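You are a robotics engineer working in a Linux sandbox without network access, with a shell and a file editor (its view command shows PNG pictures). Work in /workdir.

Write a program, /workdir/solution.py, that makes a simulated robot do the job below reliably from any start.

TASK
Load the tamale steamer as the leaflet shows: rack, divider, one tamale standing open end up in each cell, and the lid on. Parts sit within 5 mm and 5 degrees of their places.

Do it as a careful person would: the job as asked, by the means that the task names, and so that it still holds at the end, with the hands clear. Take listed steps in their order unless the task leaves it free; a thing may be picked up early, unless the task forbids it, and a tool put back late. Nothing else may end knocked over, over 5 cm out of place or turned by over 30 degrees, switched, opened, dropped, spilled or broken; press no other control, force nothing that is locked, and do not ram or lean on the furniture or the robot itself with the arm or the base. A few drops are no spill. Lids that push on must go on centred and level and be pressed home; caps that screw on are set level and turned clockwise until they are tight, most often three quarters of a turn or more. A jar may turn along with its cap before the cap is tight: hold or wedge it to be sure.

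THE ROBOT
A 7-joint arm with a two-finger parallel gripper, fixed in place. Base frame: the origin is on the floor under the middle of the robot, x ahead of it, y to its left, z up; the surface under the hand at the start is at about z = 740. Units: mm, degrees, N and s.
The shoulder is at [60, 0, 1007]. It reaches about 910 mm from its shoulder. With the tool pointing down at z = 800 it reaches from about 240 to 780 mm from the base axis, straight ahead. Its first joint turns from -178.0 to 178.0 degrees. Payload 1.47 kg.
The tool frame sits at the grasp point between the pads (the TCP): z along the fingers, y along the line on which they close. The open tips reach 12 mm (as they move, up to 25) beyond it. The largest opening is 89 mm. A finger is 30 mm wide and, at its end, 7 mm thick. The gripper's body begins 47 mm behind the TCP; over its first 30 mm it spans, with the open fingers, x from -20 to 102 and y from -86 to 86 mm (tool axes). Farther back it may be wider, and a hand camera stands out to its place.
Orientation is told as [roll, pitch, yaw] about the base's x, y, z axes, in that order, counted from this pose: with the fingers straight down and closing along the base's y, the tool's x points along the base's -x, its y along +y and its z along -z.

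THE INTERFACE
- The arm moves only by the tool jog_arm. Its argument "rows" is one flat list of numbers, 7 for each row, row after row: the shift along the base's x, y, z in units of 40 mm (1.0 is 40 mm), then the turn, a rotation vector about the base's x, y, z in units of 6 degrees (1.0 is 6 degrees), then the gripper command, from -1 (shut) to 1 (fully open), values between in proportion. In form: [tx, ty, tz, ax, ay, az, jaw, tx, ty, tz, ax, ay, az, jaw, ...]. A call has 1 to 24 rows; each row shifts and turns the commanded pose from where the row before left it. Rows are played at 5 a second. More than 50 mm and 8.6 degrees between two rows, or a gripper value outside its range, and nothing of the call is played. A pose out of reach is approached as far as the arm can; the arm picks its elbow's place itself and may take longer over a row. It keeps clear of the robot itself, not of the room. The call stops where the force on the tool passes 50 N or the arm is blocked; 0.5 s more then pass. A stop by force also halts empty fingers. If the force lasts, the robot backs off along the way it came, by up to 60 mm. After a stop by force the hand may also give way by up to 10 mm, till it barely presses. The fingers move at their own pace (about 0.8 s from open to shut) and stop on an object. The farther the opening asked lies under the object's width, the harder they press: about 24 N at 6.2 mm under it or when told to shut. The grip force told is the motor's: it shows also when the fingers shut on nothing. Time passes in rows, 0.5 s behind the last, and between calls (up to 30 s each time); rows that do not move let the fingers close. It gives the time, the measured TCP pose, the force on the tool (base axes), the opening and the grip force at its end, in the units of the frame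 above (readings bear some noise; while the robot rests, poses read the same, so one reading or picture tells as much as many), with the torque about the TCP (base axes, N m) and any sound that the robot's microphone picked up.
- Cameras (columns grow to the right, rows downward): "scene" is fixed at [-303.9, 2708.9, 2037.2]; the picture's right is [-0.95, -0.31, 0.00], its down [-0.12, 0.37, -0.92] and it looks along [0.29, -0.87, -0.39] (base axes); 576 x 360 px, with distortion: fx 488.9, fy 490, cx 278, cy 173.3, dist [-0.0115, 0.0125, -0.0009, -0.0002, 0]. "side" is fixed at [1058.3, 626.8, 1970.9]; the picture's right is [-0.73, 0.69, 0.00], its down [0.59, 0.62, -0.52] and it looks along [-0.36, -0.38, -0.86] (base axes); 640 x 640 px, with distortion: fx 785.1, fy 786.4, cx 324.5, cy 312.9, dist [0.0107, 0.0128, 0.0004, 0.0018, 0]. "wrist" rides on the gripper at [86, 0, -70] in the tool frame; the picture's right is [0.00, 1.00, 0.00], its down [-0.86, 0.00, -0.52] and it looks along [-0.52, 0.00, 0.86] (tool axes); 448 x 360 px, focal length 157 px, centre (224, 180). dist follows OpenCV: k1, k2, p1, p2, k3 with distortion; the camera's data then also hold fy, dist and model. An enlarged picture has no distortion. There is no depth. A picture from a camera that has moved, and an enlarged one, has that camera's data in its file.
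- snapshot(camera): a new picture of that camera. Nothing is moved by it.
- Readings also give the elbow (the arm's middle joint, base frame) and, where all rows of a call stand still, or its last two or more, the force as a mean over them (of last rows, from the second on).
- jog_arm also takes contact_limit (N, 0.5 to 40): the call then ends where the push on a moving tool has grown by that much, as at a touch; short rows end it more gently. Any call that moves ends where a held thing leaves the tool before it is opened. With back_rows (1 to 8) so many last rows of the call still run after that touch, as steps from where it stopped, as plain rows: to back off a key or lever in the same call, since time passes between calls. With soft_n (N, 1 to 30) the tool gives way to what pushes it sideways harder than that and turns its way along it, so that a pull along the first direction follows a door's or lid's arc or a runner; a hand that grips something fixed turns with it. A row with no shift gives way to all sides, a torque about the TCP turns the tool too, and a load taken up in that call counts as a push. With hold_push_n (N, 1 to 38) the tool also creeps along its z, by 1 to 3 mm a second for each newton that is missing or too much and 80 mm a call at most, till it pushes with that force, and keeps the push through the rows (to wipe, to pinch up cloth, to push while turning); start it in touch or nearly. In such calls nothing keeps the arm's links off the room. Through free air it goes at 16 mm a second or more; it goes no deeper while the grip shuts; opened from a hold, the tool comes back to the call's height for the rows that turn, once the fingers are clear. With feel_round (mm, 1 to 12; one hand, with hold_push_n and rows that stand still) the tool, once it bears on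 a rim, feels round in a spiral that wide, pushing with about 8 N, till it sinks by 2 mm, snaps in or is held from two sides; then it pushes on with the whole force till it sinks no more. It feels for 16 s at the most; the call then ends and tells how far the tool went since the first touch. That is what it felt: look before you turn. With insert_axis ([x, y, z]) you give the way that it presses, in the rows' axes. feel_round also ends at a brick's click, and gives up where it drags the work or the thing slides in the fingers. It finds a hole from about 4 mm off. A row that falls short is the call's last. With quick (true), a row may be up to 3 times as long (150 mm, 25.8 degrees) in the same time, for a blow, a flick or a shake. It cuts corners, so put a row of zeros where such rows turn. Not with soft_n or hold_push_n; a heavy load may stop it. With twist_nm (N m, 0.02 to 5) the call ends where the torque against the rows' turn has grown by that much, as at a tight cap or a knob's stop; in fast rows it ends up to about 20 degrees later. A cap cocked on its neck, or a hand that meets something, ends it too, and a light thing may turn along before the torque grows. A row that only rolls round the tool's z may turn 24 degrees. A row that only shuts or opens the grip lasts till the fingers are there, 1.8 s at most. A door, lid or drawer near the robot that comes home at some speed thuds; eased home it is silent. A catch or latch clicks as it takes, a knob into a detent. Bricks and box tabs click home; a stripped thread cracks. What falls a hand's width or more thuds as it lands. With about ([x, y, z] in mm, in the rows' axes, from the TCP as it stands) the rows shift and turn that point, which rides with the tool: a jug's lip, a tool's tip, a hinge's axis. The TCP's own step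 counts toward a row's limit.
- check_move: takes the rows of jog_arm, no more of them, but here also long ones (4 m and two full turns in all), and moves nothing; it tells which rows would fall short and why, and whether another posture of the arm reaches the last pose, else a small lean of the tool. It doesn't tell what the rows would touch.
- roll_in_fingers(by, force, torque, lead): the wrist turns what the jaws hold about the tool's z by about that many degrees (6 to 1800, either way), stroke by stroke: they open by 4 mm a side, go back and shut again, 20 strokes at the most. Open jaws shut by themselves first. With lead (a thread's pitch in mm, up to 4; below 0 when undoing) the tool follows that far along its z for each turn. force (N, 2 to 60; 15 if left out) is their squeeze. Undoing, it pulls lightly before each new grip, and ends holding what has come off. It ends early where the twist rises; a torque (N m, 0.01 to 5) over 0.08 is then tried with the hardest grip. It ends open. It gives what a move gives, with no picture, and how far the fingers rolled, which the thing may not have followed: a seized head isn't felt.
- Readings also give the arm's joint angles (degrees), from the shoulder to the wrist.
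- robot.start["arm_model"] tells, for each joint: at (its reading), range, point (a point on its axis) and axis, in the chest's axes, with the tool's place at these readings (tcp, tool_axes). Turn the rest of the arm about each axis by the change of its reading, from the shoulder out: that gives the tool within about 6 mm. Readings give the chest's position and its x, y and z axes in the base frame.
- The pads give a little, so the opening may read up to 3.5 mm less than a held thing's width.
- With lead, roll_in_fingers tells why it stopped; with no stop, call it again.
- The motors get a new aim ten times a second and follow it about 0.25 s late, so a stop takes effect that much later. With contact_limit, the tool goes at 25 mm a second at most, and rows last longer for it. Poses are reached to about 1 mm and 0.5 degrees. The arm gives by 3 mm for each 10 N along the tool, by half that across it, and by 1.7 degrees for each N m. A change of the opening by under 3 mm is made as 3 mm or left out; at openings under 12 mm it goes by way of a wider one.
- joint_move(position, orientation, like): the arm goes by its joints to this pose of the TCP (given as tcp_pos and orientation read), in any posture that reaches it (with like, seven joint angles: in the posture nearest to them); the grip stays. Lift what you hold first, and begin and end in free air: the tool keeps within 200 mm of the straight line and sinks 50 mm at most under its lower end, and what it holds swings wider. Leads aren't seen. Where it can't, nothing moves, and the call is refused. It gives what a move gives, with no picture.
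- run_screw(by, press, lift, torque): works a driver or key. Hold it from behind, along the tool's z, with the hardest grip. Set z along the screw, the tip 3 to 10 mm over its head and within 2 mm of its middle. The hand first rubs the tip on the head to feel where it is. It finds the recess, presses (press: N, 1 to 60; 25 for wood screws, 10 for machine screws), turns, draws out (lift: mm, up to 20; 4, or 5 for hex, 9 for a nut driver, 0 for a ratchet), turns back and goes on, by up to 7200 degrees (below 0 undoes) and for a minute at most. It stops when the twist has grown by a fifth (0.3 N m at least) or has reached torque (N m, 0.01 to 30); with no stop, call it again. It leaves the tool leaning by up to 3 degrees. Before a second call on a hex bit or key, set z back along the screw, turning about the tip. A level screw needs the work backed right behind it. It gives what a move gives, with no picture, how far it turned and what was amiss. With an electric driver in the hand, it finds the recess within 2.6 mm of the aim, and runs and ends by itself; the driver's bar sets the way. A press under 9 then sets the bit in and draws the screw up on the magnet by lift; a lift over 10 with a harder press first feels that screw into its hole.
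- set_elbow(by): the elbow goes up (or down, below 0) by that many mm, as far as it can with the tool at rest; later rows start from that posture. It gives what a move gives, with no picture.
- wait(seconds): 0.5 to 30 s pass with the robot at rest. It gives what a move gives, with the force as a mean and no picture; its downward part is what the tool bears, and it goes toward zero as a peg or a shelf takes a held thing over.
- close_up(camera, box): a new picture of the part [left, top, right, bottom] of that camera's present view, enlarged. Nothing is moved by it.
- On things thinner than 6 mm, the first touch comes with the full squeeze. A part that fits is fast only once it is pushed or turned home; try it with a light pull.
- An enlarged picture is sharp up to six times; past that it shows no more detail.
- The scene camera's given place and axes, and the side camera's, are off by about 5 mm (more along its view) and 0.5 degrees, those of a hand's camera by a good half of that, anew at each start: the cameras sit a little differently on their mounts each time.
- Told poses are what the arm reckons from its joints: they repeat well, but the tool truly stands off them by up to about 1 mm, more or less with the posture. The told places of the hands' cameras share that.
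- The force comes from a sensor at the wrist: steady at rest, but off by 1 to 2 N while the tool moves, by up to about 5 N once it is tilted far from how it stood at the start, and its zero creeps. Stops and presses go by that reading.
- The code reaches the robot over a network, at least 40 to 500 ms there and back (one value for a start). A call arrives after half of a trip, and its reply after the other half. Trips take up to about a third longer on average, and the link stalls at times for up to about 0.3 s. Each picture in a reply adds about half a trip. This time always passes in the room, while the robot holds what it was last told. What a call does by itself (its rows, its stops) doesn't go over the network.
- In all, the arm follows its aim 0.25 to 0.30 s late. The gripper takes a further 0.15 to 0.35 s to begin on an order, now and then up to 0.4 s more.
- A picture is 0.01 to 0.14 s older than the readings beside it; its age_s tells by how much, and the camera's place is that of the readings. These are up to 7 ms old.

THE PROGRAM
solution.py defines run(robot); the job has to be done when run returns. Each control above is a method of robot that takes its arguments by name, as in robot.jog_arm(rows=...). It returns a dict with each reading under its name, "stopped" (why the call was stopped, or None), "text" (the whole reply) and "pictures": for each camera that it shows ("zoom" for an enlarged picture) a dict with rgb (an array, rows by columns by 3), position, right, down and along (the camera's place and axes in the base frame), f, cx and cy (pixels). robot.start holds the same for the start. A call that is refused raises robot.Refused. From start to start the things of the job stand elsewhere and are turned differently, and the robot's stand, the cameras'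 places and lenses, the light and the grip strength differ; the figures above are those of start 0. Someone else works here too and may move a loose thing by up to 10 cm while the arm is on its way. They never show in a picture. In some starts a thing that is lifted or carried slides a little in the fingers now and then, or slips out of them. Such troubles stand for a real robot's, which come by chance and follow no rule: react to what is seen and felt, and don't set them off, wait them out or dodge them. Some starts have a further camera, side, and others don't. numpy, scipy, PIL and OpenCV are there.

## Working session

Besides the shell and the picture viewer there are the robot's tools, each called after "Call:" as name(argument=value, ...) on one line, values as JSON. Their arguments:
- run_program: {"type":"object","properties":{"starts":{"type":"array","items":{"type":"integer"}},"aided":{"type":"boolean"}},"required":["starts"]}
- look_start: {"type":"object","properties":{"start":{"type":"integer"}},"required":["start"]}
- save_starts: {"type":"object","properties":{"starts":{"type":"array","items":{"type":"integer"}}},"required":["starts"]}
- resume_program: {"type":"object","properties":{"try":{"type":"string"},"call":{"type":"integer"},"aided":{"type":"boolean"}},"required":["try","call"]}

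Start 0 reads:
time_s: 0.0
tcp_pos: [381.8, 133.2, 1079.9]
orientation: [0.0, 0.0, 0.0]
wrist_force: [0.0, 0.0, 0.0]
moment: [0.0, 0.0, 0.0]
grip_width: 88.8
finger_force: 0.0
joint angles: [72.9, -33.9, -36.7, 121.9, -19.5, 86.6, -137.7]
elbow: [52.0, -131.8, 1273.9]
chest position: [0.1, -0.0, 1007.1]
chest axes: [[1.0, 0.0004, 0.0], [-0.0004, 1.0, 0.0], [0.0, 0.0, 1.0]]
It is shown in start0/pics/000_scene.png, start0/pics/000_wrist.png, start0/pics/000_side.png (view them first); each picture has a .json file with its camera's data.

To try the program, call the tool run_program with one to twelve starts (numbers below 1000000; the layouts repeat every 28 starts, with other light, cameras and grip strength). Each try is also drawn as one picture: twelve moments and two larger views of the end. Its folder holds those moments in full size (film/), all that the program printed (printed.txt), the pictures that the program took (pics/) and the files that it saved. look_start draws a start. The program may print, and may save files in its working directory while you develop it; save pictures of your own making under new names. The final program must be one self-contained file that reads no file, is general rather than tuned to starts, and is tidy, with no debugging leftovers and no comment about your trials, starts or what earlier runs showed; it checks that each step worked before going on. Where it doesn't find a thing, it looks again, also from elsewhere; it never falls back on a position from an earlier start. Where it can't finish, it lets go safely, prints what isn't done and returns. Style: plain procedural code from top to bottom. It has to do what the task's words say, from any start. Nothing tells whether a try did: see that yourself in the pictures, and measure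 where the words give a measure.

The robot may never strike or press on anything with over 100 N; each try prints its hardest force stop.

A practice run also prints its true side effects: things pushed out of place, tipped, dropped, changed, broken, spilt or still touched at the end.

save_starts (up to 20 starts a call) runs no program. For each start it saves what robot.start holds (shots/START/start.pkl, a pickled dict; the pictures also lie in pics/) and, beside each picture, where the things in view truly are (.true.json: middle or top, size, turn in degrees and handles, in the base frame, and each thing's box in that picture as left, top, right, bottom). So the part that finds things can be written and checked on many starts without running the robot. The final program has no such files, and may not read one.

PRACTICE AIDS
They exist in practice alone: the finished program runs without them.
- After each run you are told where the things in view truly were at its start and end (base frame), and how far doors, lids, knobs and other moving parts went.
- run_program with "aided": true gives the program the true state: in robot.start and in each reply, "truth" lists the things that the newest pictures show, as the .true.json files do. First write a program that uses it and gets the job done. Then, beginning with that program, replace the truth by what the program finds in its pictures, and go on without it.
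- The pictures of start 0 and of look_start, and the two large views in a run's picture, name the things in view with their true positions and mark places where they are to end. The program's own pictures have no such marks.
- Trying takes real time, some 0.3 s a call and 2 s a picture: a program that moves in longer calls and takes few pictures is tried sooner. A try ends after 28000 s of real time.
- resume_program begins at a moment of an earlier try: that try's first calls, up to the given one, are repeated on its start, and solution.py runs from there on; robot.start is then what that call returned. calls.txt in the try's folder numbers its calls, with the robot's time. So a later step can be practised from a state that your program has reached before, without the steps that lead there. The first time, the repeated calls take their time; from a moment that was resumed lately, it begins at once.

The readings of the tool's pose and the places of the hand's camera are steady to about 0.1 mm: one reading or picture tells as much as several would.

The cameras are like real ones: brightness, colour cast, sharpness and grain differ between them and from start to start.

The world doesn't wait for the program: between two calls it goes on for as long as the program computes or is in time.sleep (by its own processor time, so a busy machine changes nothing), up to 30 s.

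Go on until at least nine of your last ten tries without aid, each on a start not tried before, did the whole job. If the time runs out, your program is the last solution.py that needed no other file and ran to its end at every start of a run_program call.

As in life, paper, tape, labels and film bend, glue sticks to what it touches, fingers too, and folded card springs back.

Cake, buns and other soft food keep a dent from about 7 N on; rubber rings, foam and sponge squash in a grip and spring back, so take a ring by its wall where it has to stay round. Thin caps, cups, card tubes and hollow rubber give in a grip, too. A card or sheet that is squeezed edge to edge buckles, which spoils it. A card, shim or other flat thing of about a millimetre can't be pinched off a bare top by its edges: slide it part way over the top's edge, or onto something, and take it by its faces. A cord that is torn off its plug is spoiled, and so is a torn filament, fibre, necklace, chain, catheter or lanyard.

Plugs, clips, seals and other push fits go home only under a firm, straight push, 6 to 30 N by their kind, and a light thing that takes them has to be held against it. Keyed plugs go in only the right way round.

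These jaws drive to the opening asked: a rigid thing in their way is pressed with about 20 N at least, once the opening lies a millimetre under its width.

```bash
cd /workdir; ls -laR . | head -50; for f in start0/pics/*.json; do echo $f; cat $f; echo; done; nproc; python3 -V
```

```text
.:
total 16
drwxr-xr-x  4 agent agent 4096 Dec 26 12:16 .
drwxr-xr-x 22 root  root  4096 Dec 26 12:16 ..
drwxr-xr-x  2 agent agent 4096 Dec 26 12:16 pics
drwxr-xr-x  3 agent agent 4096 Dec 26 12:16 start0

./pics:
total 8
drwxr-xr-x 2 agent agent 4096 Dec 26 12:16 .
drwxr-xr-x 4 agent agent 4096 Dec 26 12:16 ..

./start0:
total 12
drwxr-xr-x 3 agent agent 4096 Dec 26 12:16 .
drwxr-xr-x 4 agent agent 4096 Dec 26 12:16 ..
drwxr-xr-x 2 agent agent 4096 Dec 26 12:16 pics

./start0/pics:
total 848
drwxr-xr-x 2 agent agent   4096 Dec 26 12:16 .
drwxr-xr-x 3 agent agent   4096 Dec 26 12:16 ..
-rw-r--r-- 1 agent agent    279 Jan  1  1970 000_scene.json
-rw-r--r-- 1 agent agent 249225 Jan  1  1970 000_scene.png
-rw-r--r-- 1 agent agent    274 Jan  1  1970 000_side.json
-rw-r--r-- 1 agent agent 354943 Jan  1  1970 000_side.png
-rw-r--r-- 1 agent agent    190 Jan  1  1970 000_wrist.json
-rw-r--r-- 1 agent agent 237757 Jan  1  1970 000_wrist.png
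start0/pics/000_scene.json
{"position": [-303.9, 2708.9, 2037.2], "right": [-0.9494, -0.3141, 0.0], "down": [-0.1236, 0.3736, -0.9193], "along": [0.2888, -0.8728, -0.3935], "f": 488.9, "cx": 278.0, "cy": 173.3, "fy": 490.0, "dist": [-0.0115, 0.0125, -0.0009, -0.0002, 0], "model": "radial", "age_s": 0.098}
start0/pics/000_side.json
{"position": [1058.3, 626.8, 1970.9], "right": [-0.7256, 0.6881, 0.0], "down": [0.5887, 0.6208, -0.5178], "along": [-0.3563, -0.3757, -0.8555], "f": 785.1, "cx": 324.5, "cy": 312.9, "fy": 786.4, "dist": [0.0107, 0.0128, 0.0004, 0.0018, 0], "model": "radial", "age_s": 0.072}
start0/pics/000_wrist.json
{"position": [295.3, 132.5, 1149.6], "right": [0.0, 1.0, 0.0008], "down": [0.8559, -0.0004, 0.5171], "along": [0.5171, 0.0007, -0.8559], "f": 157.0, "cx": 224.0, "cy": 180.0, "age_s": 0.029}
2
Python 3.13.15
```

View /workdir/start0/pics/000_scene.png

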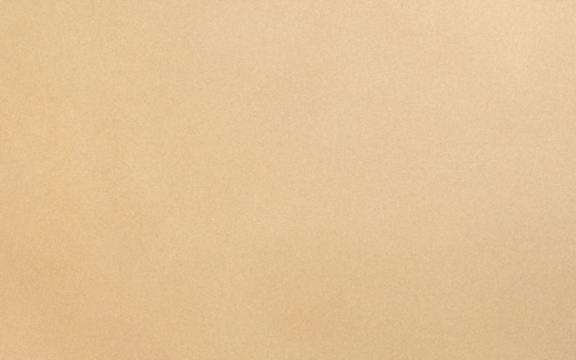

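View /workdir/start0/pics/000_wrist.png

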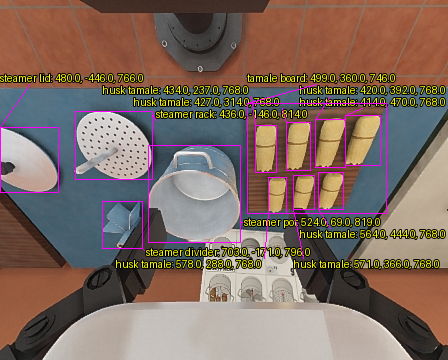

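View /workdir/start0/pics/000_side.png

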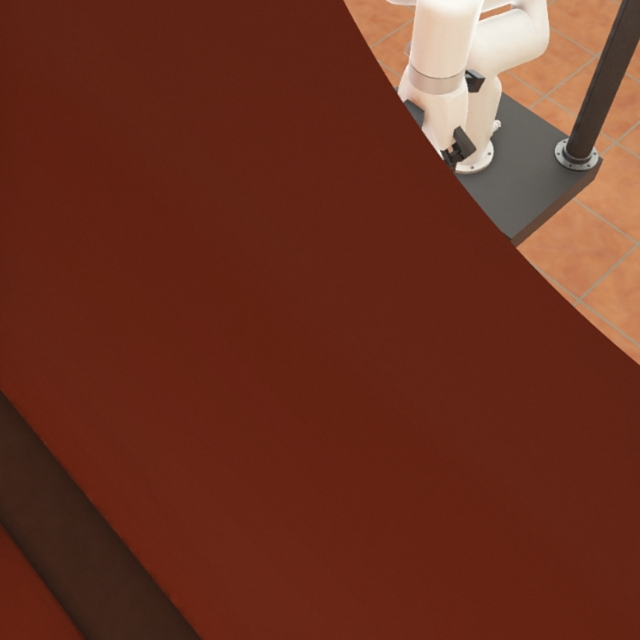

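Call:
save_starts(starts=[0,1,2,3,4,5,6,7,8,9,10,11,12,13])

```text
shots/0: start.pkl, pics/000_scene.true.json, pics/000_wrist.true.json, pics/000_side.true.json
shots/1: start.pkl, pics/000_scene.true.json, pics/000_wrist.true.json, pics/000_side.true.json
shots/2: start.pkl, pics/000_scene.true.json, pics/000_wrist.true.json, pics/000_side.true.json
shots/3: start.pkl, pics/000_scene.true.json, pics/000_wrist.true.json
shots/4: start.pkl, pics/000_scene.true.json, pics/000_wrist.true.json, pics/000_side.true.json
shots/5: start.pkl, pics/000_scene.true.json, pics/000_wrist.true.json
shots/6: start.pkl, pics/000_scene.true.json, pics/000_wrist.true.json, pics/000_side.true.json
shots/7: start.pkl, pics/000_scene.true.json, pics/000_wrist.true.json, pics/000_side.true.json
shots/8: start.pkl, pics/000_scene.true.json, pics/000_wrist.true.json
shots/9: start.pkl, pics/000_scene.true.json, pics/000_wrist.true.json, pics/000_side.true.json
shots/10: start.pkl, pics/000_scene.true.json, pics/000_wrist.true.json, pics/000_side.true.json
shots/11: start.pkl, pics/000_scene.true.json, pics/000_wrist.true.json
shots/12: start.pkl, pics/000_scene.true.json, pics/000_wrist.true.json
shots/13: start.pkl, pics/000_scene.true.json, pics/000_wrist.true.json, pics/000_side.true.json
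```

Call:
look_start(start=1)

```text
time_s: 0.0
tcp_pos: [466.0, -232.2, 1043.7]
orientation: [0.1, 0.1, 0.1]
wrist_force: [0.0, 0.0, 0.0]
moment: [0.0, 0.0, 0.0]
grip_width: 88.8
finger_force: 0.1
joint angles: [-29.7, -2.2, -0.1, 106.8, 0.0, 75.5, 150.1]
elbow: [95.9, -20.9, 1301.7]
chest position: [0.0, 0.1, 1007.0]
chest axes: [[1.0, 0.0004, 0.0], [-0.0004, 1.0, 0.0], [0.0, 0.0, 1.0]]
pictures: runs/002_start1/pics/000_scene.png, runs/002_start1/pics/000_wrist.png, runs/002_start1/pics/000_side.png
```

```bash
cd /workdir; cat shots/0/pics/000_wrist.true.json; echo; cat shots/1/pics/000_scene.true.json | head -c 3000; python3 -c "
import pickle
d=pickle.load(open('shots/0/start.pkl','rb'))
for k,v in d.items():
    if k!='pictures': print(k, v)
print(d['pictures'].keys(), {k:(v if k!='rgb' else v.shape) for k,v in d['pictures']['wrist'].items()})
"
```

```text
{"time_s": 0.0, "things": [{"name": "steamer pot", "centre": [524.0, 69.0, 819.0], "size": [257.0, 193.0, 158.0], "yaw": -2.0, "tilt": 0, "foot_top_z": [740.0, 898.0], "box": [148, 145, 240, 242]}, {"name": "steamer rack", "centre": [436.0, -146.0, 814.0], "size": [180.0, 180.0, 148.0], "yaw": -96.0, "tilt": 0, "foot_top_z": [740.0, 888.0], "box": [75, 111, 152, 179]}, {"name": "steamer divider", "centre": [703.0, -171.0, 796.0], "size": [168.0, 172.0, 112.0], "yaw": -70.0, "tilt": 0, "foot_top_z": [740.0, 852.0], "box": [102, 201, 142, 248]}, {"name": "husk tamale", "centre": [414.0, 470.0, 768.0], "size": [47.0, 33.0, 114.0], "yaw": -85.0, "tilt": 90, "foot_top_z": [752.0, 785.0], "box": [345, 115, 380, 165]}, {"name": "husk tamale", "centre": [420.0, 392.0, 768.0], "size": [47.0, 33.0, 114.0], "yaw": -85.0, "tilt": 90, "foot_top_z": [752.0, 785.0], "box": [315, 119, 345, 167]}, {"name": "husk tamale",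 "centre": [427.0, 314.0, 768.0], "size": [47.0, 33.0, 114.0], "yaw": -85.0, "tilt": 90, "foot_top_z": [752.0, 785.0], "box": [286, 122, 310, 170]}, {"name": "husk tamale", "centre": [434.0, 237.0, 768.0], "size": [47.0, 33.0, 114.0], "yaw": -85.0, "tilt": 90, "foot_top_z": [752.0, 785.0], "box": [255, 125, 276, 172]}, {"name": "husk tamale", "centre": [564.0, 444.0, 768.0], "size": [47.0, 33.0, 114.0], "yaw": -85.0, "tilt": 90, "foot_top_z": [752.0, 785.0], "box": [318, 172, 343, 209]}, {"name": "husk tamale", "centre": [571.0, 366.0, 768.0], "size": [47.0, 33.0, 114.0], "yaw": -85.0, "tilt": 90, "foot_top_z": [752.0, 785.0], "box": [293, 175, 314, 209]}, {"name": "husk tamale", "centre": [578.0, 288.0, 768.0], "size": [47.0, 33.0, 114.0], "yaw": -85.0, "tilt": 90, "foot_top_z": [752.0, 785.0], "box": [268, 177, 286, 213]}, {"name": "steamer lid", "centre": [480.0, -446.0, 766.0], "size": [196.0, 196.0, 53.0], "yaw": 140.0, "tilt": 0, "foot_top_z": [740.0, 793.0], "box": [0, 127, 58, 192]}, {"name": "tamale board", "centre": [499.0, 360.0, 746.0], "size": [320.0, 310.0, 12.0], "yaw": -85.0, "tilt": 0, "foot_top_z": [740.0, 752.0], "box": [247, 103, 386, 213]}]}
{"time_s": 0.0, "things": [{"name": "steamer pot", "centre": [580.0, 2.0, 819.0], "size": [257.0, 193.0, 158.0], "yaw": -3.0, "tilt": 0, "foot_top_z": [740.0, 898.0], "box": [223, 126, 301, 198]}, {"name": "steamer rack", "centre": [527.0, -213.0, 814.0], "size": [180.0, 180.0, 148.0], "yaw": -91.0, "tilt": 0, "foot_top_z": [740.0, 888.0], "box": [249, 107, 294, 140]}, {"name": "steamer divider", "centre": [758.0, -236.0, 796.0], "size": [168.0, 172.0, 112.0], "yaw": -84.0, "tilt": 0, "foot_top_z": [740.0, 852.0], "box": [183, 114, 230, 156]}, {"name": "husk tamale", "centre": [520.0, 416.0, 768.0], "size": [47.0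, 33.0, 114.0], "yaw": -94.0, "tilt": 90, "foot_top_z": [752.0, 785.0], "box": [281, 260, 323, 277]}, {"name": "husk tamale", "centre": [514.0, 338.0, 768.0], "size": [47.0, 33.0, 114.0], "yaw": -94.0, "tilt": 90, "foot_top_z": [752.0, 785.0], "box": [278, 239, 318, 255]}, {"name": "husk tamale", "centre": [508.0, 261.0, 768.0], "size": [47.0, 33.0, 114.0], "yaw": -94.0, "tilt": 90, "foot_top_z": [752.0, 785.0], "box": [277, 220, 316, 235]}, {"name": "husk tamale", "centre": [502.0, 183.0, 768.0], "size": [47.0, 33.0, 114.0], "yaw": -94.0, "tilt": 90, "foot_top_z": [752.0, 785.0], "box": [275, 201, 313, 215]}, {"name": "husk tamale", "centre": [664.0, 366.0, 768.0], "size": [47.0, 33.0, 114.0], "yaw": -94.0, "tilt": 90, "foot_top_z": [752.0, 785.0], "box": [228, 253, 269, 269]}, {"name": "husk tamale", "centre": [659.0, 289.0, 768.0], "size": [47.0, 33.0, 114.0], "yaw": -94.0, "tilt": 90, "foot_top_z": [752.0, 785.0], "box": [228, 231, 267, 248]}, {"name": "husk tamale", "centre": [653.0, 211.0, 768.0], "size": [47.0, 33.0, 114.0], "yaw": -94.0, "tilt": 90, "foot_top_z": [752.0, 785.0], "box": [228, 213, 266, 227]}, {"name": "steamer lid", "centre": [509.0, -453.0, 766.0], "size": [196.0, 196.0, 53.0], "yaw": -11.0, "tilt": 0, "foot_top_z": [740.0, 793.0], "box": [243, 88, 291, 116]}]}stopped None
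text time_s: 0.0
tcp_pos: [381.8, 133.2, 1079.9]
orientation: [0.0, 0.0, 0.0]
wrist_force: [0.0, 0.0, 0.0]
moment: [0.0, 0.0, 0.0]
grip_width: 88.8
finger_force: 0.0
joint angles: [72.9, -33.9, -36.7, 121.9, -19.5, 86.6, -137.7]
elbow: [52.0, -131.8, 1273.9]
chest position: [0.1, -0.0, 1007.1]
chest axes: [[1.0, 0.0004, 0.0], [-0.0004, 1.0, 0.0], [0.0, 0.0, 1.0]]
time_s 0.0
tcp_pos [381.8, 133.2, 1079.9]
orientation [0.0, 0.0, 0.0]
wrist_force [0.0, 0.0, 0.0]
moment [0.0, 0.0, 0.0]
grip_width 88.8
finger_force 0.0
joint angles [72.9, -33.9, -36.7, 121.9, -19.5, 86.6, -137.7]
elbow [52.0, -131.8, 1273.9]
chest position [0.1, -0.0, 1007.1]
chest axes [[1.0, 0.0004, 0.0], [-0.0004, 1.0, 0.0], [0.0, 0.0, 1.0]]
arm_model {'at': [72.88, -33.95, -36.68, 121.89, -19.51, 86.65, -137.66], 'range': [[-175.0, 175.0], [-116.0, 118.0], [-175.0, 175.0], [-3.0, 181.0], [-175.0, 175.0], [-95.0, 178.0], [-175.0, 175.0]], 'point': [[60.0, 0.0, 0.0], [60.0, 0.0, 0.0], [11.8, -156.4, 243.1], [52.1, -132.2, 266.6], [325.4, 81.8, 319.6], [325.4, 81.8, 319.6], [381.6, 133.1, 222.7]], 'axis': [[0.0, 0.0, 1.0], [-0.9557, 0.2943, 0.0], [-0.1644, -0.5337, 0.8296], [-0.6206, 0.7097, 0.3336], [0.7379, 0.6725, -0.058], [-0.6736, 0.7391, 0.0003], [0.0002, 0.0005, -1.0]], 'slides': [False, False, False, False, False, False, False], 'tcp': [381.6, 133.1, 72.9], 'tool_axes': [[-1.0, 0.0, -0.0002], [0.0, 1.0, 0.0005], [0.0002, 0.0005, -1.0]]}
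dict_keys(['scene', 'wrist', 'side']) {'position': array([ 295.3,  132.5, 1149.6]), 'right': array([0.e+00, 1.e+00, 8.e-04]), 'down': array([ 8.559e-01, -4.000e-04,  5.171e-01]), 'along': array([ 5.171e-01,  7.000e-04, -8.559e-01]), 'f': 157.0, 'cx': 224.0, 'cy': 180.0, 'age_s': 0.029, 'rgb': (360, 448, 3)}
```

View /workdir/runs/002_start1/pics/000_scene.png

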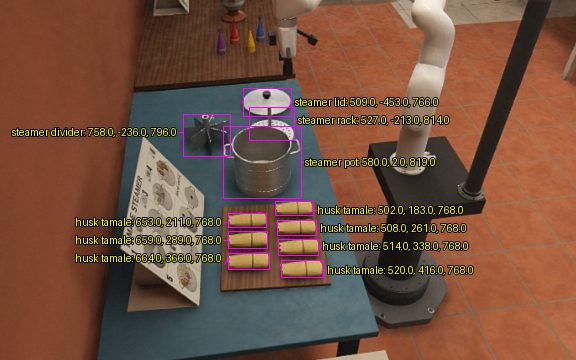

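View /workdir/runs/002_start1/pics/000_side.png

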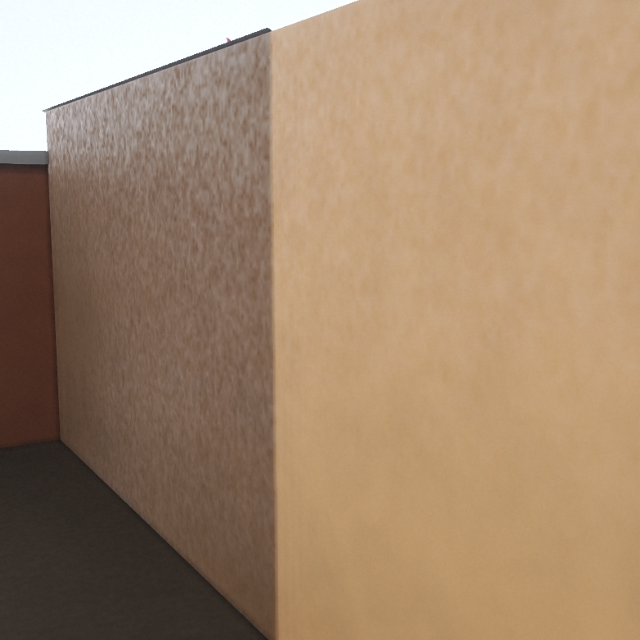

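View /workdir/runs/002_start1/pics/000_wrist.png

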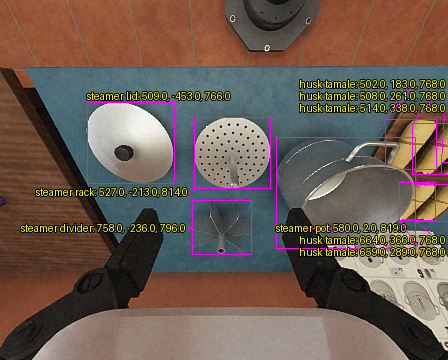

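```bash
cd /workdir; mkdir -p viz; cat > viz/mont.py <<'E'
import pickle, numpy as np, cv2, json
from PIL import Image
ims=[];sc=[]
for s in range(14):
    d=pickle.load(open(f'shots/{s}/start.pkl','rb'))
    w=d['pictures']['wrist']['rgb'].copy(); cv2.putText(w,str(s),(5,25),0,1,(255,255,0),2); ims.append(cv2.resize(w,(448,360)))
    w=d['pictures']['scene']['rgb'].copy(); cv2.putText(w,str(s),(5,25),0,1,(255,255,0),2); sc.append(cv2.resize(w,(448,280)))
    print(s,d['tcp_pos'],d['orientation'],d['arm_model']['point'][0],d['chest position'], d['pictures']['wrist']['rgb'].shape, d['pictures']['wrist']['f'], list(d['pictures']))
    T={}
    for c in d['pictures']:
        for t in json.load(open(f'shots/{s}/pics/000_{c}.true.json'))['things']:
            T[(t['name'],tuple(t['centre']))]=t
    nt=0
    for k,t in sorted(T.items()):
        if 'husk' in k[0]:
            nt+=1
            if nt>1: continue
        print('    ',t['name'],t['centre'],t['size'],t['yaw'],t['foot_top_z'])
    print('    n tamales',nt, [t['yaw'] for k,t in T.items() if 'husk' in k[0]])
def grid(ims,n):
    while len(ims)%n: ims.append(ims[0]*0)
    return np.vstack([np.hstack(ims[i:i+n]) for i in range(0,len(ims),n)])
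Image.fromarray(grid(ims,4)).save('viz/w.png');Image.fromarray(grid(sc,4)).save('viz/s.png')
E
python3 viz/mont.py
```

```text
0 [381.8, 133.2, 1079.9] [0.0, 0.0, 0.0] [60.0, 0.0, 0.0] [0.1, -0.0, 1007.1] (360, 448, 3) 157.0 ['scene', 'wrist', 'side']
     husk tamale [414.0, 470.0, 768.0] [47.0, 33.0, 114.0] -85.0 [752.0, 785.0]
     steamer divider [703.0, -171.0, 796.0] [168.0, 172.0, 112.0] -70.0 [740.0, 852.0]
     steamer lid [480.0, -446.0, 766.0] [196.0, 196.0, 53.0] 140.0 [740.0, 793.0]
     steamer pot [524.0, 69.0, 819.0] [257.0, 193.0, 158.0] -2.0 [740.0, 898.0]
     steamer rack [436.0, -146.0, 814.0] [180.0, 180.0, 148.0] -96.0 [740.0, 888.0]
     tamale board [499.0, 360.0, 746.0] [320.0, 310.0, 12.0] -85.0 [740.0, 752.0]
    n tamales 7 [-85.0, -85.0, -85.0, -85.0, -85.0, -85.0, -85.0]
1 [466.0, -232.2, 1043.7] [0.1, 0.1, 0.1] [60.0, 0.0, 0.0] [0.0, 0.1, 1007.0] (360, 448, 3) 157.0 ['scene', 'wrist', 'side']
     husk tamale [502.0, 183.0, 768.0] [47.0, 33.0, 114.0] -94.0 [752.0, 785.0]
     steamer divider [758.0, -236.0, 796.0] [168.0, 172.0, 112.0] -84.0 [740.0, 852.0]
     steamer lid [509.0, -453.0, 766.0] [196.0, 196.0, 53.0] -11.0 [740.0, 793.0]
     steamer pot [580.0, 2.0, 819.0] [257.0, 193.0, 158.0] -3.0 [740.0, 898.0]
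     steamer rack [527.0, -213.0, 814.0] [180.0, 180.0, 148.0] -91.0 [740.0, 888.0]
    n tamales 7 [-94.0, -94.0, -94.0, -94.0, -94.0, -94.0, -94.0]
2 [370.5, 127.4, 1098.8] [0.0, 0.0, 0.1] [60.0, 0.0, 0.0] [-0.1, 0.0, 1007.1] (360, 448, 3) 157.0 ['scene', 'wrist', 'side']
     husk tamale [357.0, 447.0, 768.0] [47.0, 33.0, 114.0] -83.0 [752.0, 785.0]
     steamer divider [725.0, -187.0, 796.0] [168.0, 172.0, 112.0] 77.0 [740.0, 852.0]
     steamer lid [414.0, -483.0, 766.0] [196.0, 196.0, 53.0] -42.0 [740.0, 793.0]
     steamer pot [425.0, 7.0, 819.0] [257.0, 193.0, 158.0] -1.0 [740.0, 898.0]
     steamer rack [365.0, -202.0, 814.0] [180.0, 180.0, 148.0] -180.0 [740.0, 888.0]
     tamale board [446.0, 340.0, 746.0] [320.0, 310.0, 12.0] -83.0 [740.0, 752.0]
    n tamales 7 [-83.0, -83.0, -83.0, -83.0, -83.0, -83.0, -83.0]
3 [467.8, 57.9, 1042.1] [-0.2, 0.1, -0.1] [60.0, 0.0, 0.0] [-0.0, -0.1, 1007.0] (360, 448, 3) 157.0 ['scene', 'wrist']
     husk tamale [490.0, 543.0, 768.0] [47.0, 33.0, 114.0] -89.0 [752.0, 785.0]
     steamer divider [754.0, -118.0, 796.0] [168.0, 172.0, 112.0] 91.0 [740.0, 852.0]
     steamer lid [581.0, -371.0, 766.0] [196.0, 196.0, 53.0] -17.0 [740.0, 793.0]
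     steamer pot [612.0, 110.0, 819.0] [257.0, 193.0, 158.0] -4.0 [740.0, 898.0]
     steamer rack [496.0, -119.0, 814.0] [180.0, 180.0, 148.0] -169.0 [740.0, 888.0]
    n tamales 7 [-89.0, -89.0, -89.0, -89.0, -89.0, -89.0, -89.0]
4 [400.7, -67.9, 1099.7] [0.1, 0.1, 0.1] [60.0, 0.0, 0.0] [0.1, -0.0, 1006.9] (360, 448, 3) 157.0 ['scene', 'wrist', 'side']
     husk tamale [408.0, 328.0, 768.0] [47.0, 33.0, 114.0] -98.0 [752.0, 785.0]
     steamer divider [730.0, -115.0, 796.0] [168.0, 172.0, 112.0] 157.0 [740.0, 852.0]
     steamer lid [424.0, -421.0, 766.0] [196.0, 196.0, 53.0] 103.0 [740.0, 793.0]
     steamer pot [485.0, 129.0, 819.0] [257.0, 193.0, 158.0] 5.0 [740.0, 898.0]
     steamer rack [437.0, -164.0, 814.0] [180.0, 180.0, 148.0] 6.0 [740.0, 888.0]
    n tamales 7 [-98.0, -98.0, -98.0, -98.0, -98.0, -98.0, -98.0]
5 [459.1, -212.9, 1071.4] [0.0, 0.0, 0.0] [60.0, 0.0, 0.0] [0.1, -0.2, 1007.0] (360, 448, 3) 157.0 ['scene', 'wrist']
     husk tamale [363.0, 482.0, 768.0] [47.0, 33.0, 114.0] -84.0 [752.0, 785.0]
     steamer divider [673.0, -176.0, 796.0] [168.0, 172.0, 112.0] -73.0 [740.0, 852.0]
     steamer lid [607.0, -454.0, 766.0] [196.0, 196.0, 53.0] 11.0 [740.0, 793.0]
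     steamer pot [492.0, 63.0, 819.0] [257.0, 193.0, 158.0] -5.0 [740.0, 898.0]
     steamer rack [362.0, -199.0, 814.0] [180.0, 180.0, 148.0] -88.0 [740.0, 888.0]
    n tamales 7 [-84.0, -84.0, -84.0, -84.0, -84.0, -84.0, -84.0]
6 [401.7, -42.4, 1080.2] [0.0, 0.0, 0.0] [60.0, 0.0, 0.0] [-0.0, -0.2, 1007.0] (360, 448, 3) 157.0 ['scene', 'wrist', 'side']
     husk tamale [420.0, 231.0, 768.0] [47.0, 33.0, 114.0] -91.0 [752.0, 785.0]
     steamer divider [643.0, -170.0, 796.0] [168.0, 172.0, 112.0] -175.0 [740.0, 852.0]
     steamer lid [491.0, -481.0, 766.0] [196.0, 196.0, 53.0] 4.0 [740.0, 793.0]
     steamer pot [493.0, 49.0, 819.0] [257.0, 193.0, 158.0] -5.0 [740.0, 898.0]
     steamer rack [398.0, -212.0, 814.0] [180.0, 180.0, 148.0] 15.0 [740.0, 888.0]
    n tamales 7 [-91.0, -91.0, -91.0, -91.0, -91.0, -91.0, -91.0]
7 [456.7, -73.3, 1040.4] [-0.1, 0.0, 0.1] [60.0, 0.0, 0.0] [-0.0, -0.1, 1007.1] (360, 448, 3) 157.0 ['scene', 'wrist', 'side']
     husk tamale [388.0, 330.0, 768.0] [47.0, 33.0, 114.0] -80.0 [752.0, 785.0]
     steamer divider [654.0, -217.0, 796.0] [168.0, 172.0, 112.0] -89.0 [740.0, 852.0]
     steamer lid [447.0, -464.0, 766.0] [196.0, 196.0, 53.0] -176.0 [740.0, 793.0]
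     steamer pot [494.0, -6.0, 819.0] [257.0, 193.0, 158.0] 1.0 [740.0, 898.0]
     steamer rack [374.0, -229.0, 814.0] [180.0, 180.0, 148.0] -90.0 [740.0, 888.0]
    n tamales 6 [-80.0, -80.0, -80.0, -80.0, -80.0, -80.0]
8 [462.9, -93.6, 1100.8] [0.0, 0.0, 0.1] [60.0, 0.0, 0.0] [-0.1, 0.0, 1007.0] (360, 448, 3) 157.0 ['scene', 'wrist']
     husk tamale [474.0, 463.0, 768.0] [47.0, 33.0, 114.0] -77.0 [752.0, 785.0]
     steamer divider [772.0, -170.0, 796.0] [168.0, 172.0, 112.0] -94.0 [740.0, 852.0]
     steamer lid [540.0, -410.0, 766.0] [196.0, 196.0, 53.0] 93.0 [740.0, 793.0]
     steamer pot [585.0, 50.0, 819.0] [257.0, 193.0, 158.0] 0.0 [740.0, 898.0]
     steamer rack [531.0, -184.0, 814.0] [180.0, 180.0, 148.0] -90.0 [740.0, 888.0]
    n tamales 7 [-77.0, -77.0, -77.0, -77.0, -77.0, -77.0, -77.0]
9 [338.4, 196.6, 1134.0] [0.0, 0.0, 0.1] [60.0, 0.0, 0.0] [-0.0, -0.2, 1007.1] (360, 448, 3) 157.0 ['scene', 'wrist', 'side']
     husk tamale [411.0, 415.0, 768.0] [47.0, 33.0, 114.0] -89.0 [752.0, 785.0]
     steamer divider [752.0, -286.0, 796.0] [168.0, 172.0, 112.0] 62.0 [740.0, 852.0]
     steamer lid [509.0, -493.0, 766.0] [196.0, 196.0, 53.0] 87.0 [740.0, 793.0]
     steamer pot [584.0, -2.0, 819.0] [257.0, 193.0, 158.0] 4.0 [740.0, 898.0]
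     steamer rack [465.0, -261.0, 814.0] [180.0, 180.0, 148.0] -84.0 [740.0, 888.0]
     tamale board [488.0, 299.0, 746.0] [320.0, 310.0, 12.0] -89.0 [740.0, 752.0]
    n tamales 7 [-89.0, -89.0, -89.0, -89.0, -89.0, -89.0, -89.0]
10 [353.9, 344.4, 1119.7] [0.0, 0.1, -0.1] [60.0, 0.0, 0.0] [-0.1, -0.0, 1007.0] (360, 448, 3) 157.0 ['scene', 'wrist', 'side']
     husk tamale [410.0, 256.0, 768.0] [47.0, 33.0, 114.0] -90.0 [752.0, 785.0]
     steamer divider [620.0, -227.0, 796.0] [168.0, 172.0, 112.0] -65.0 [740.0, 852.0]
     steamer pot [456.0, 0.0, 819.0] [257.0, 193.0, 158.0] 1.0 [740.0, 898.0]
     steamer rack [395.0, -234.0, 814.0] [180.0, 180.0, 148.0] -92.0 [740.0, 888.0]
     tamale board [485.0, 295.0, 746.0] [320.0, 310.0, 12.0] -90.0 [740.0, 752.0]
    n tamales 7 [-90.0, -90.0, -90.0, -90.0, -90.0, -90.0, -90.0]
11 [364.5, 285.8, 1122.1] [0.0, 0.0, 0.1] [60.0, 0.0, 0.0] [-0.0, 0.1, 1007.1] (360, 448, 3) 157.0 ['scene', 'wrist']
     husk tamale [438.0, 418.0, 768.0] [47.0, 33.0, 114.0] -84.0 [752.0, 785.0]
     steamer divider [712.0, -218.0, 796.0] [168.0, 172.0, 112.0] -99.0 [740.0, 852.0]
     steamer lid [513.0, -472.0, 766.0] [196.0, 196.0, 53.0] -114.0 [740.0, 793.0]
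     steamer pot [547.0, 11.0, 819.0] [257.0, 193.0, 158.0] -3.0 [740.0, 898.0]
     steamer rack [448.0, -216.0, 814.0] [180.0, 180.0, 148.0] -79.0 [740.0, 888.0]
     tamale board [524.0, 310.0, 746.0] [320.0, 310.0, 12.0] -84.0 [740.0, 752.0]
    n tamales 7 [-84.0, -84.0, -84.0, -84.0, -84.0, -84.0, -84.0]
12 [380.6, -263.4, 1142.2] [0.0, 0.0, 0.1] [60.0, 0.0, 0.0] [-0.1, 0.0, 1007.0] (360, 448, 3) 157.0 ['scene', 'wrist']
     husk tamale [475.0, 147.0, 768.0] [47.0, 33.0, 114.0] -94.0 [752.0, 785.0]
     steamer divider [626.0, -325.0, 796.0] [168.0, 172.0, 112.0] 180.0 [740.0, 852.0]
     steamer lid [665.0, -551.0, 766.0] [196.0, 196.0, 53.0] -17.0 [740.0, 793.0]
     steamer pot [517.0, -40.0, 819.0] [257.0, 193.0, 158.0] -3.0 [740.0, 898.0]
     steamer rack [428.0, -328.0, 814.0] [180.0, 180.0, 148.0] -88.0 [740.0, 888.0]
    n tamales 7 [-94.0, -94.0, -94.0, -94.0, -94.0, -94.0, -94.0]
13 [372.4, 274.7, 1084.1] [0.0, 0.0, 0.0] [60.0, 0.0, 0.0] [-0.0, -0.1, 1007.1] (360, 448, 3) 157.0 ['scene', 'wrist', 'side']
     husk tamale [426.0, 485.0, 768.0] [47.0, 33.0, 114.0] -77.0 [752.0, 785.0]
     steamer divider [647.0, -167.0, 796.0] [168.0, 172.0, 112.0] -99.0 [740.0, 852.0]
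     steamer lid [614.0, -459.0, 766.0] [196.0, 196.0, 53.0] -57.0 [740.0, 793.0]
     steamer pot [516.0, 47.0, 819.0] [257.0, 193.0, 158.0] 1.0 [740.0, 898.0]
     steamer rack [435.0, -202.0, 814.0] [180.0, 180.0, 148.0] -88.0 [740.0, 888.0]
     tamale board [525.0, 388.0, 746.0] [320.0, 310.0, 12.0] -77.0 [740.0, 752.0]
    n tamales 7 [-77.0, -77.0, -77.0, -77.0, -77.0, -77.0, -77.0]
```

View /workdir/viz/w.png

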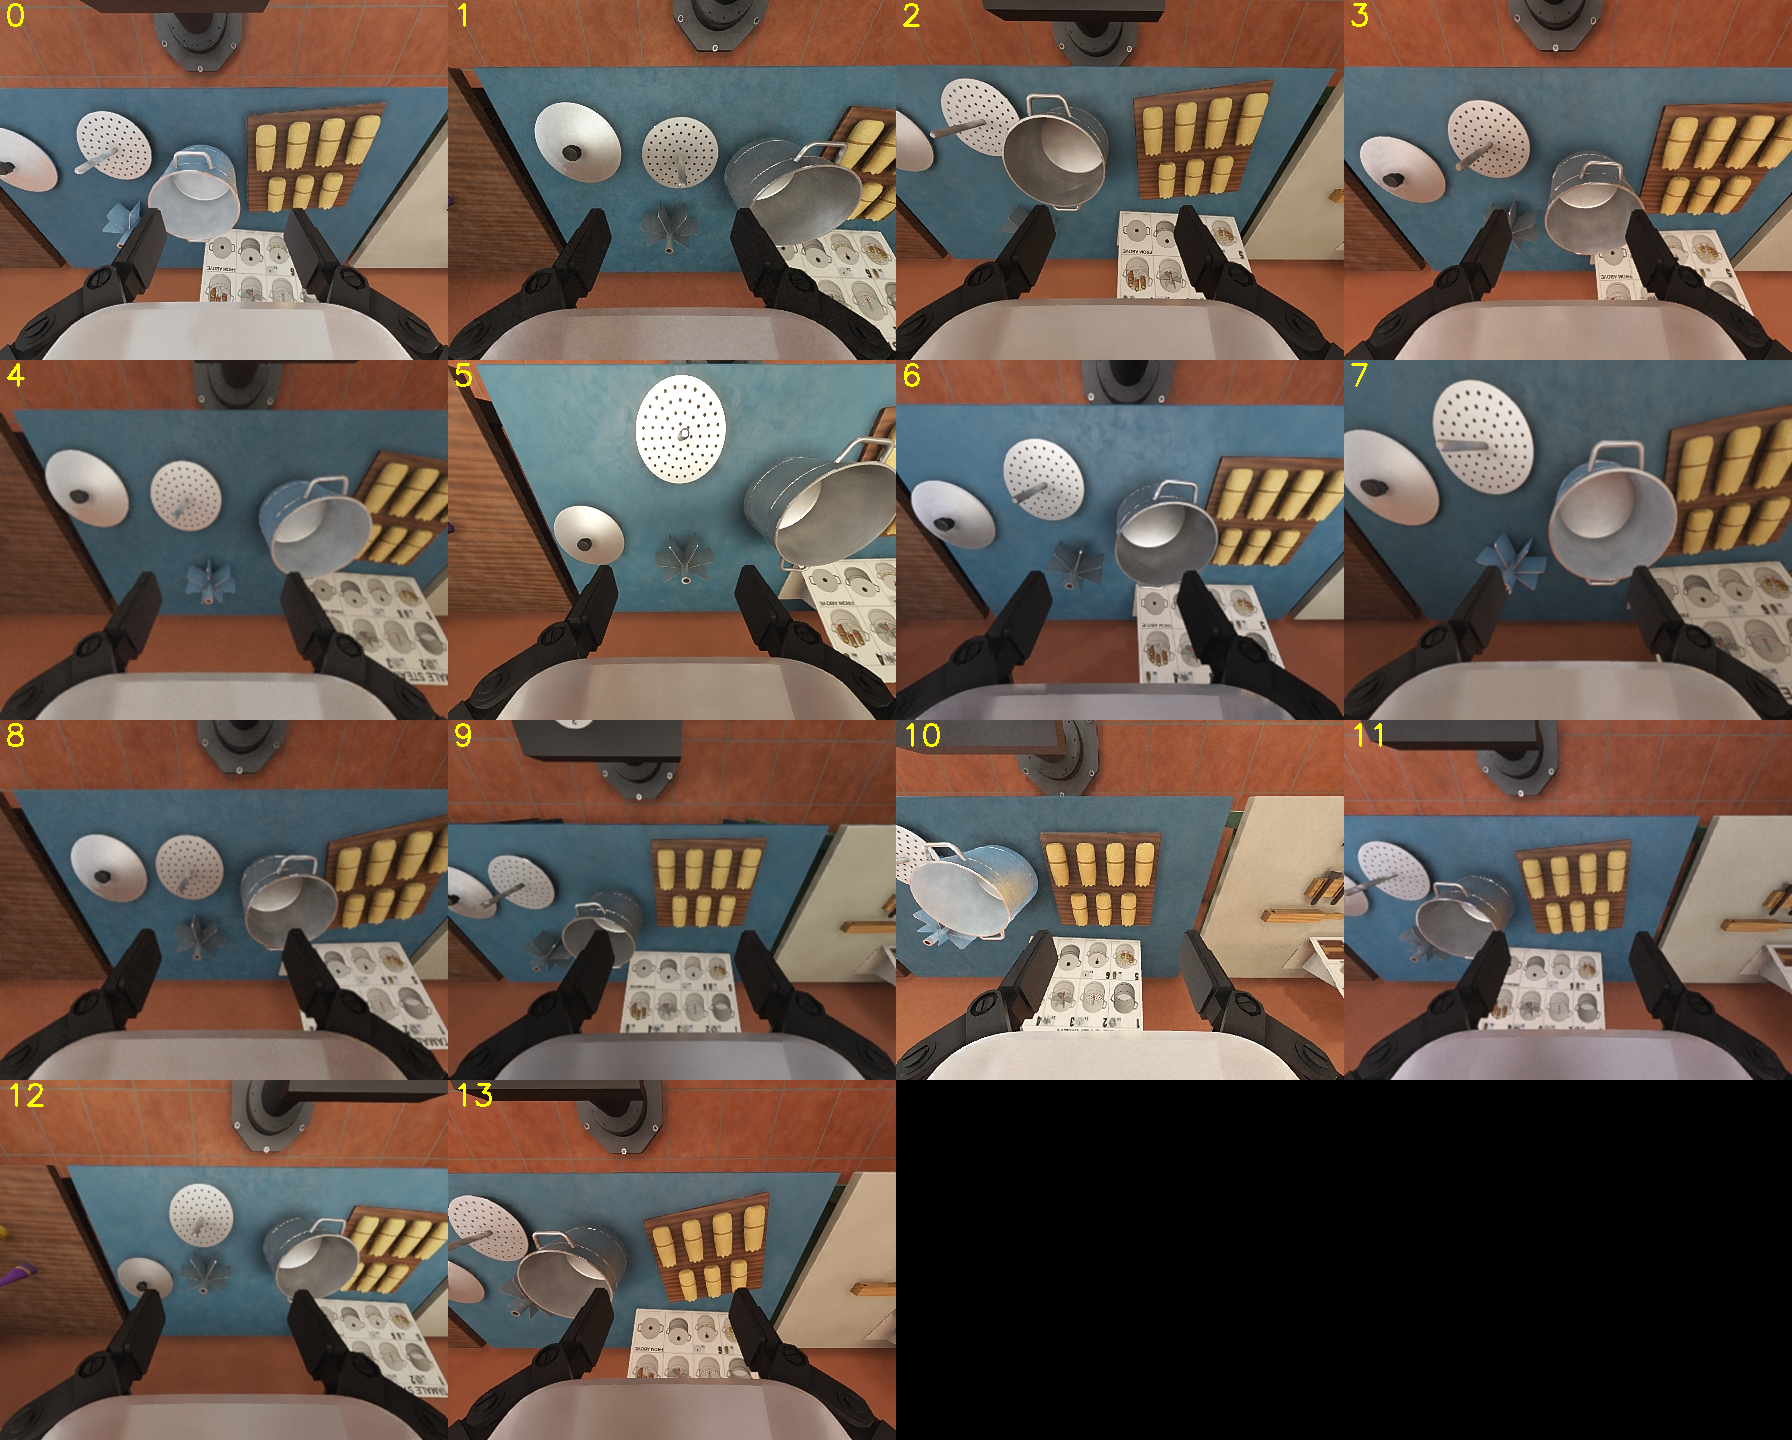

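View /workdir/viz/s.png

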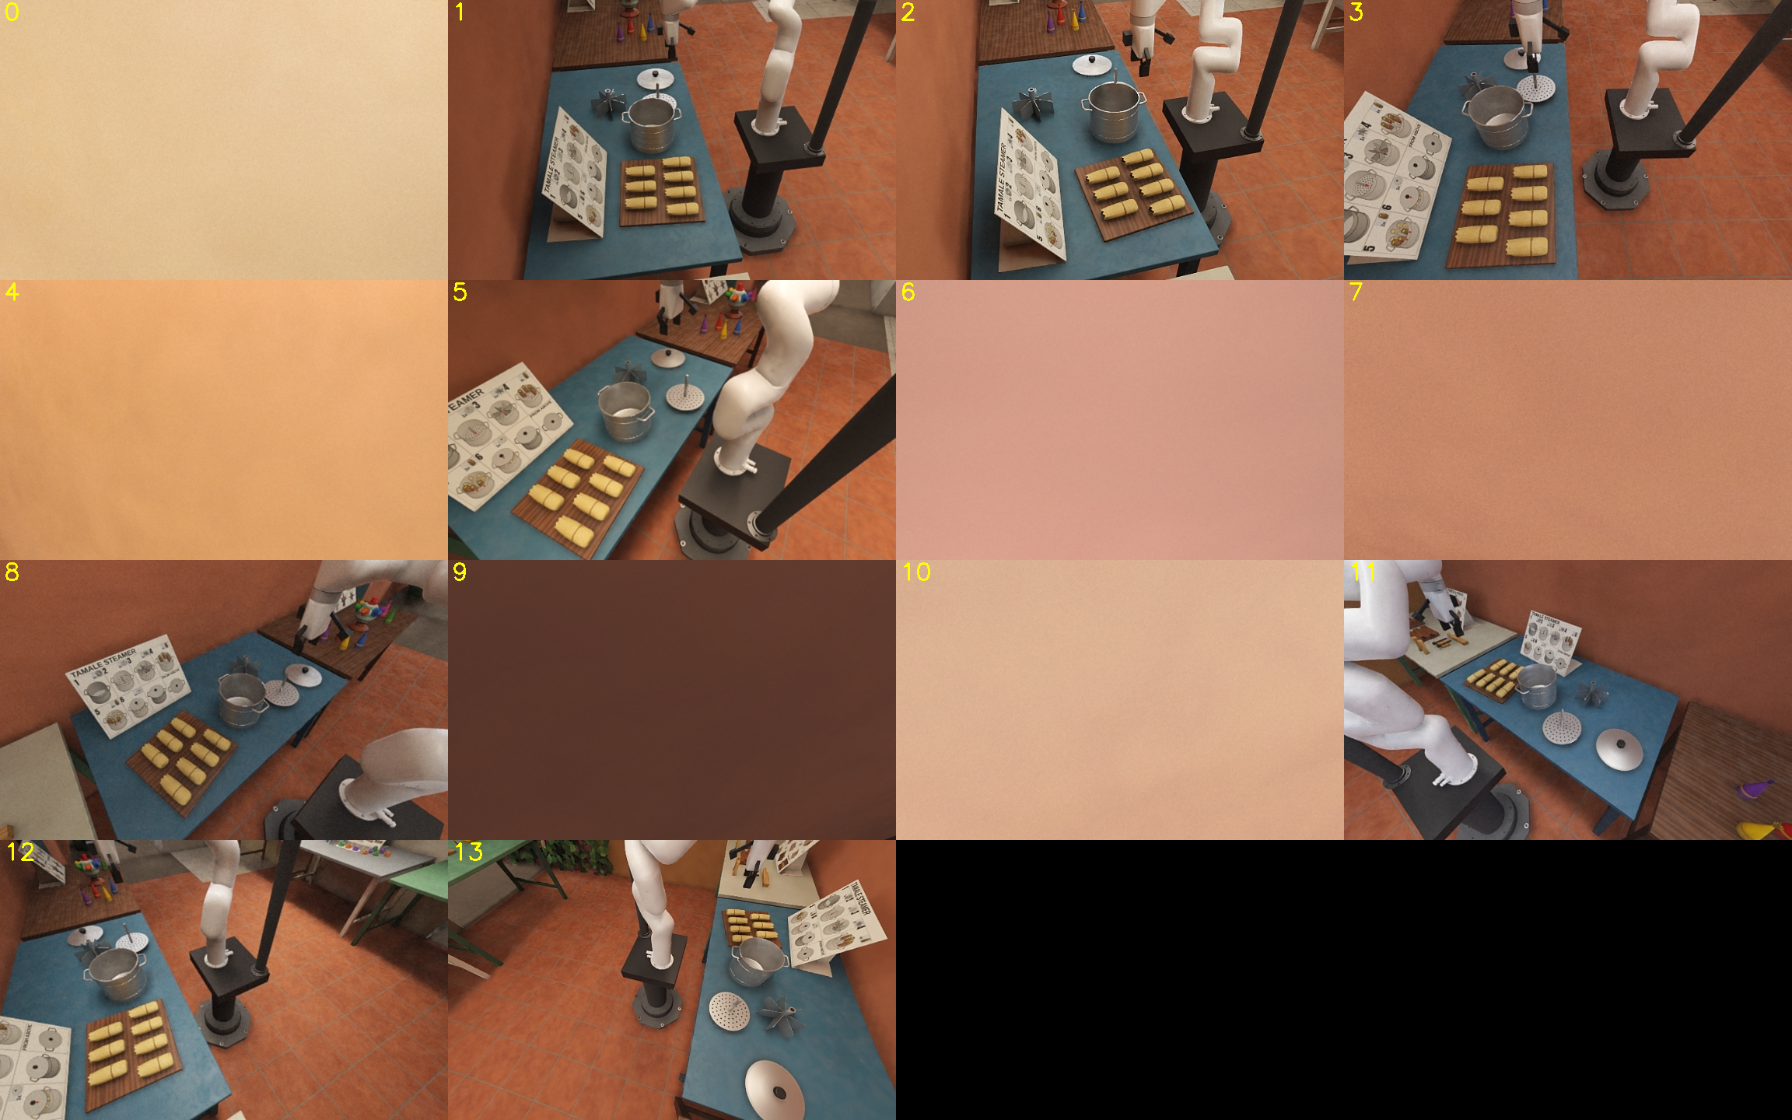

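```bash
cd /workdir; cat > lib0.py <<'E'
import numpy as np, pickle
from scipy.spatial.transform import Rotation as Rot
R0=np.diag([-1.,1.,-1.])
def rot(rpy): return Rot.from_euler('xyz',rpy,degrees=True).as_matrix()@R0
S={}
def init(robot):
    S['r']=robot; S['p']=np.array(robot.start['tcp_pos']); S['R']=rot(robot.start['orientation']); S['g']=1.0; S['last']=robot.start; S['n']=0
def rows_to(p,R,g,step=45,turn=8):
    d=np.array(p,float)-S['p']; w=Rot.from_matrix(R@S['R'].T).as_rotvec(degrees=True)
    n=int(max(1,np.ceil(np.linalg.norm(d)/step),np.ceil(np.linalg.norm(w)/turn)))
    return [list(d/n/40)+list(w/n/6)+[g]]*n
def go(p,R=None,g=None,step=45,turn=8,**k):
    R=S['R'] if R is None else R
    g=S['g'] if g is None else g
    rows=rows_to(p,R,g,step,turn)
    for i in range(0,len(rows),24):
        r=S['r'].jog_arm(rows=[float(x) for row in rows[i:i+24] for x in row],**k)
        if r['stopped']: print('STOP',r['stopped']); break
    S['p']=np.array(r['tcp_pos']); S['R']=rot(r['orientation']); S['g']=g; S['last']=r
    print('go',np.round(p),'->',r['tcp_pos'],r['orientation'],r['wrist_force'],r['grip_width'],r['joint angles'],list(r['pictures']))
    return r
def save(name,pic,extra=None):
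    pickle.dump((pic,extra),open(name+'.pkl','wb'))
E
cat > solution.py <<'E'
exec(open('/workdir/lib0.py').read())
def run(robot):
    init(robot)
    r=robot.close_up(camera='scene',box=[70,80,270,240]); print(r['text']); print({k:(v if k!='rgb' else v.shape) for k,v in r['pictures']['zoom'].items()})
    r=go([560,280,1100],rot([0,-25,0])); print(r['text'])
    r=robot.snapshot(camera='wrist'); print(r['text'])
    r=robot.close_up(camera='wrist',box=[112,60,336,240]); print(r['text']); print({k:(v if k!='rgb' else v.shape) for k,v in r['pictures']['zoom'].items()})
    r=robot.close_up(camera='wrist',box=[0,0,448,360]); print({k:(v if k!='rgb' else v.shape) for k,v in r['pictures']['zoom'].items()})
E
```

```text
(no output)
```

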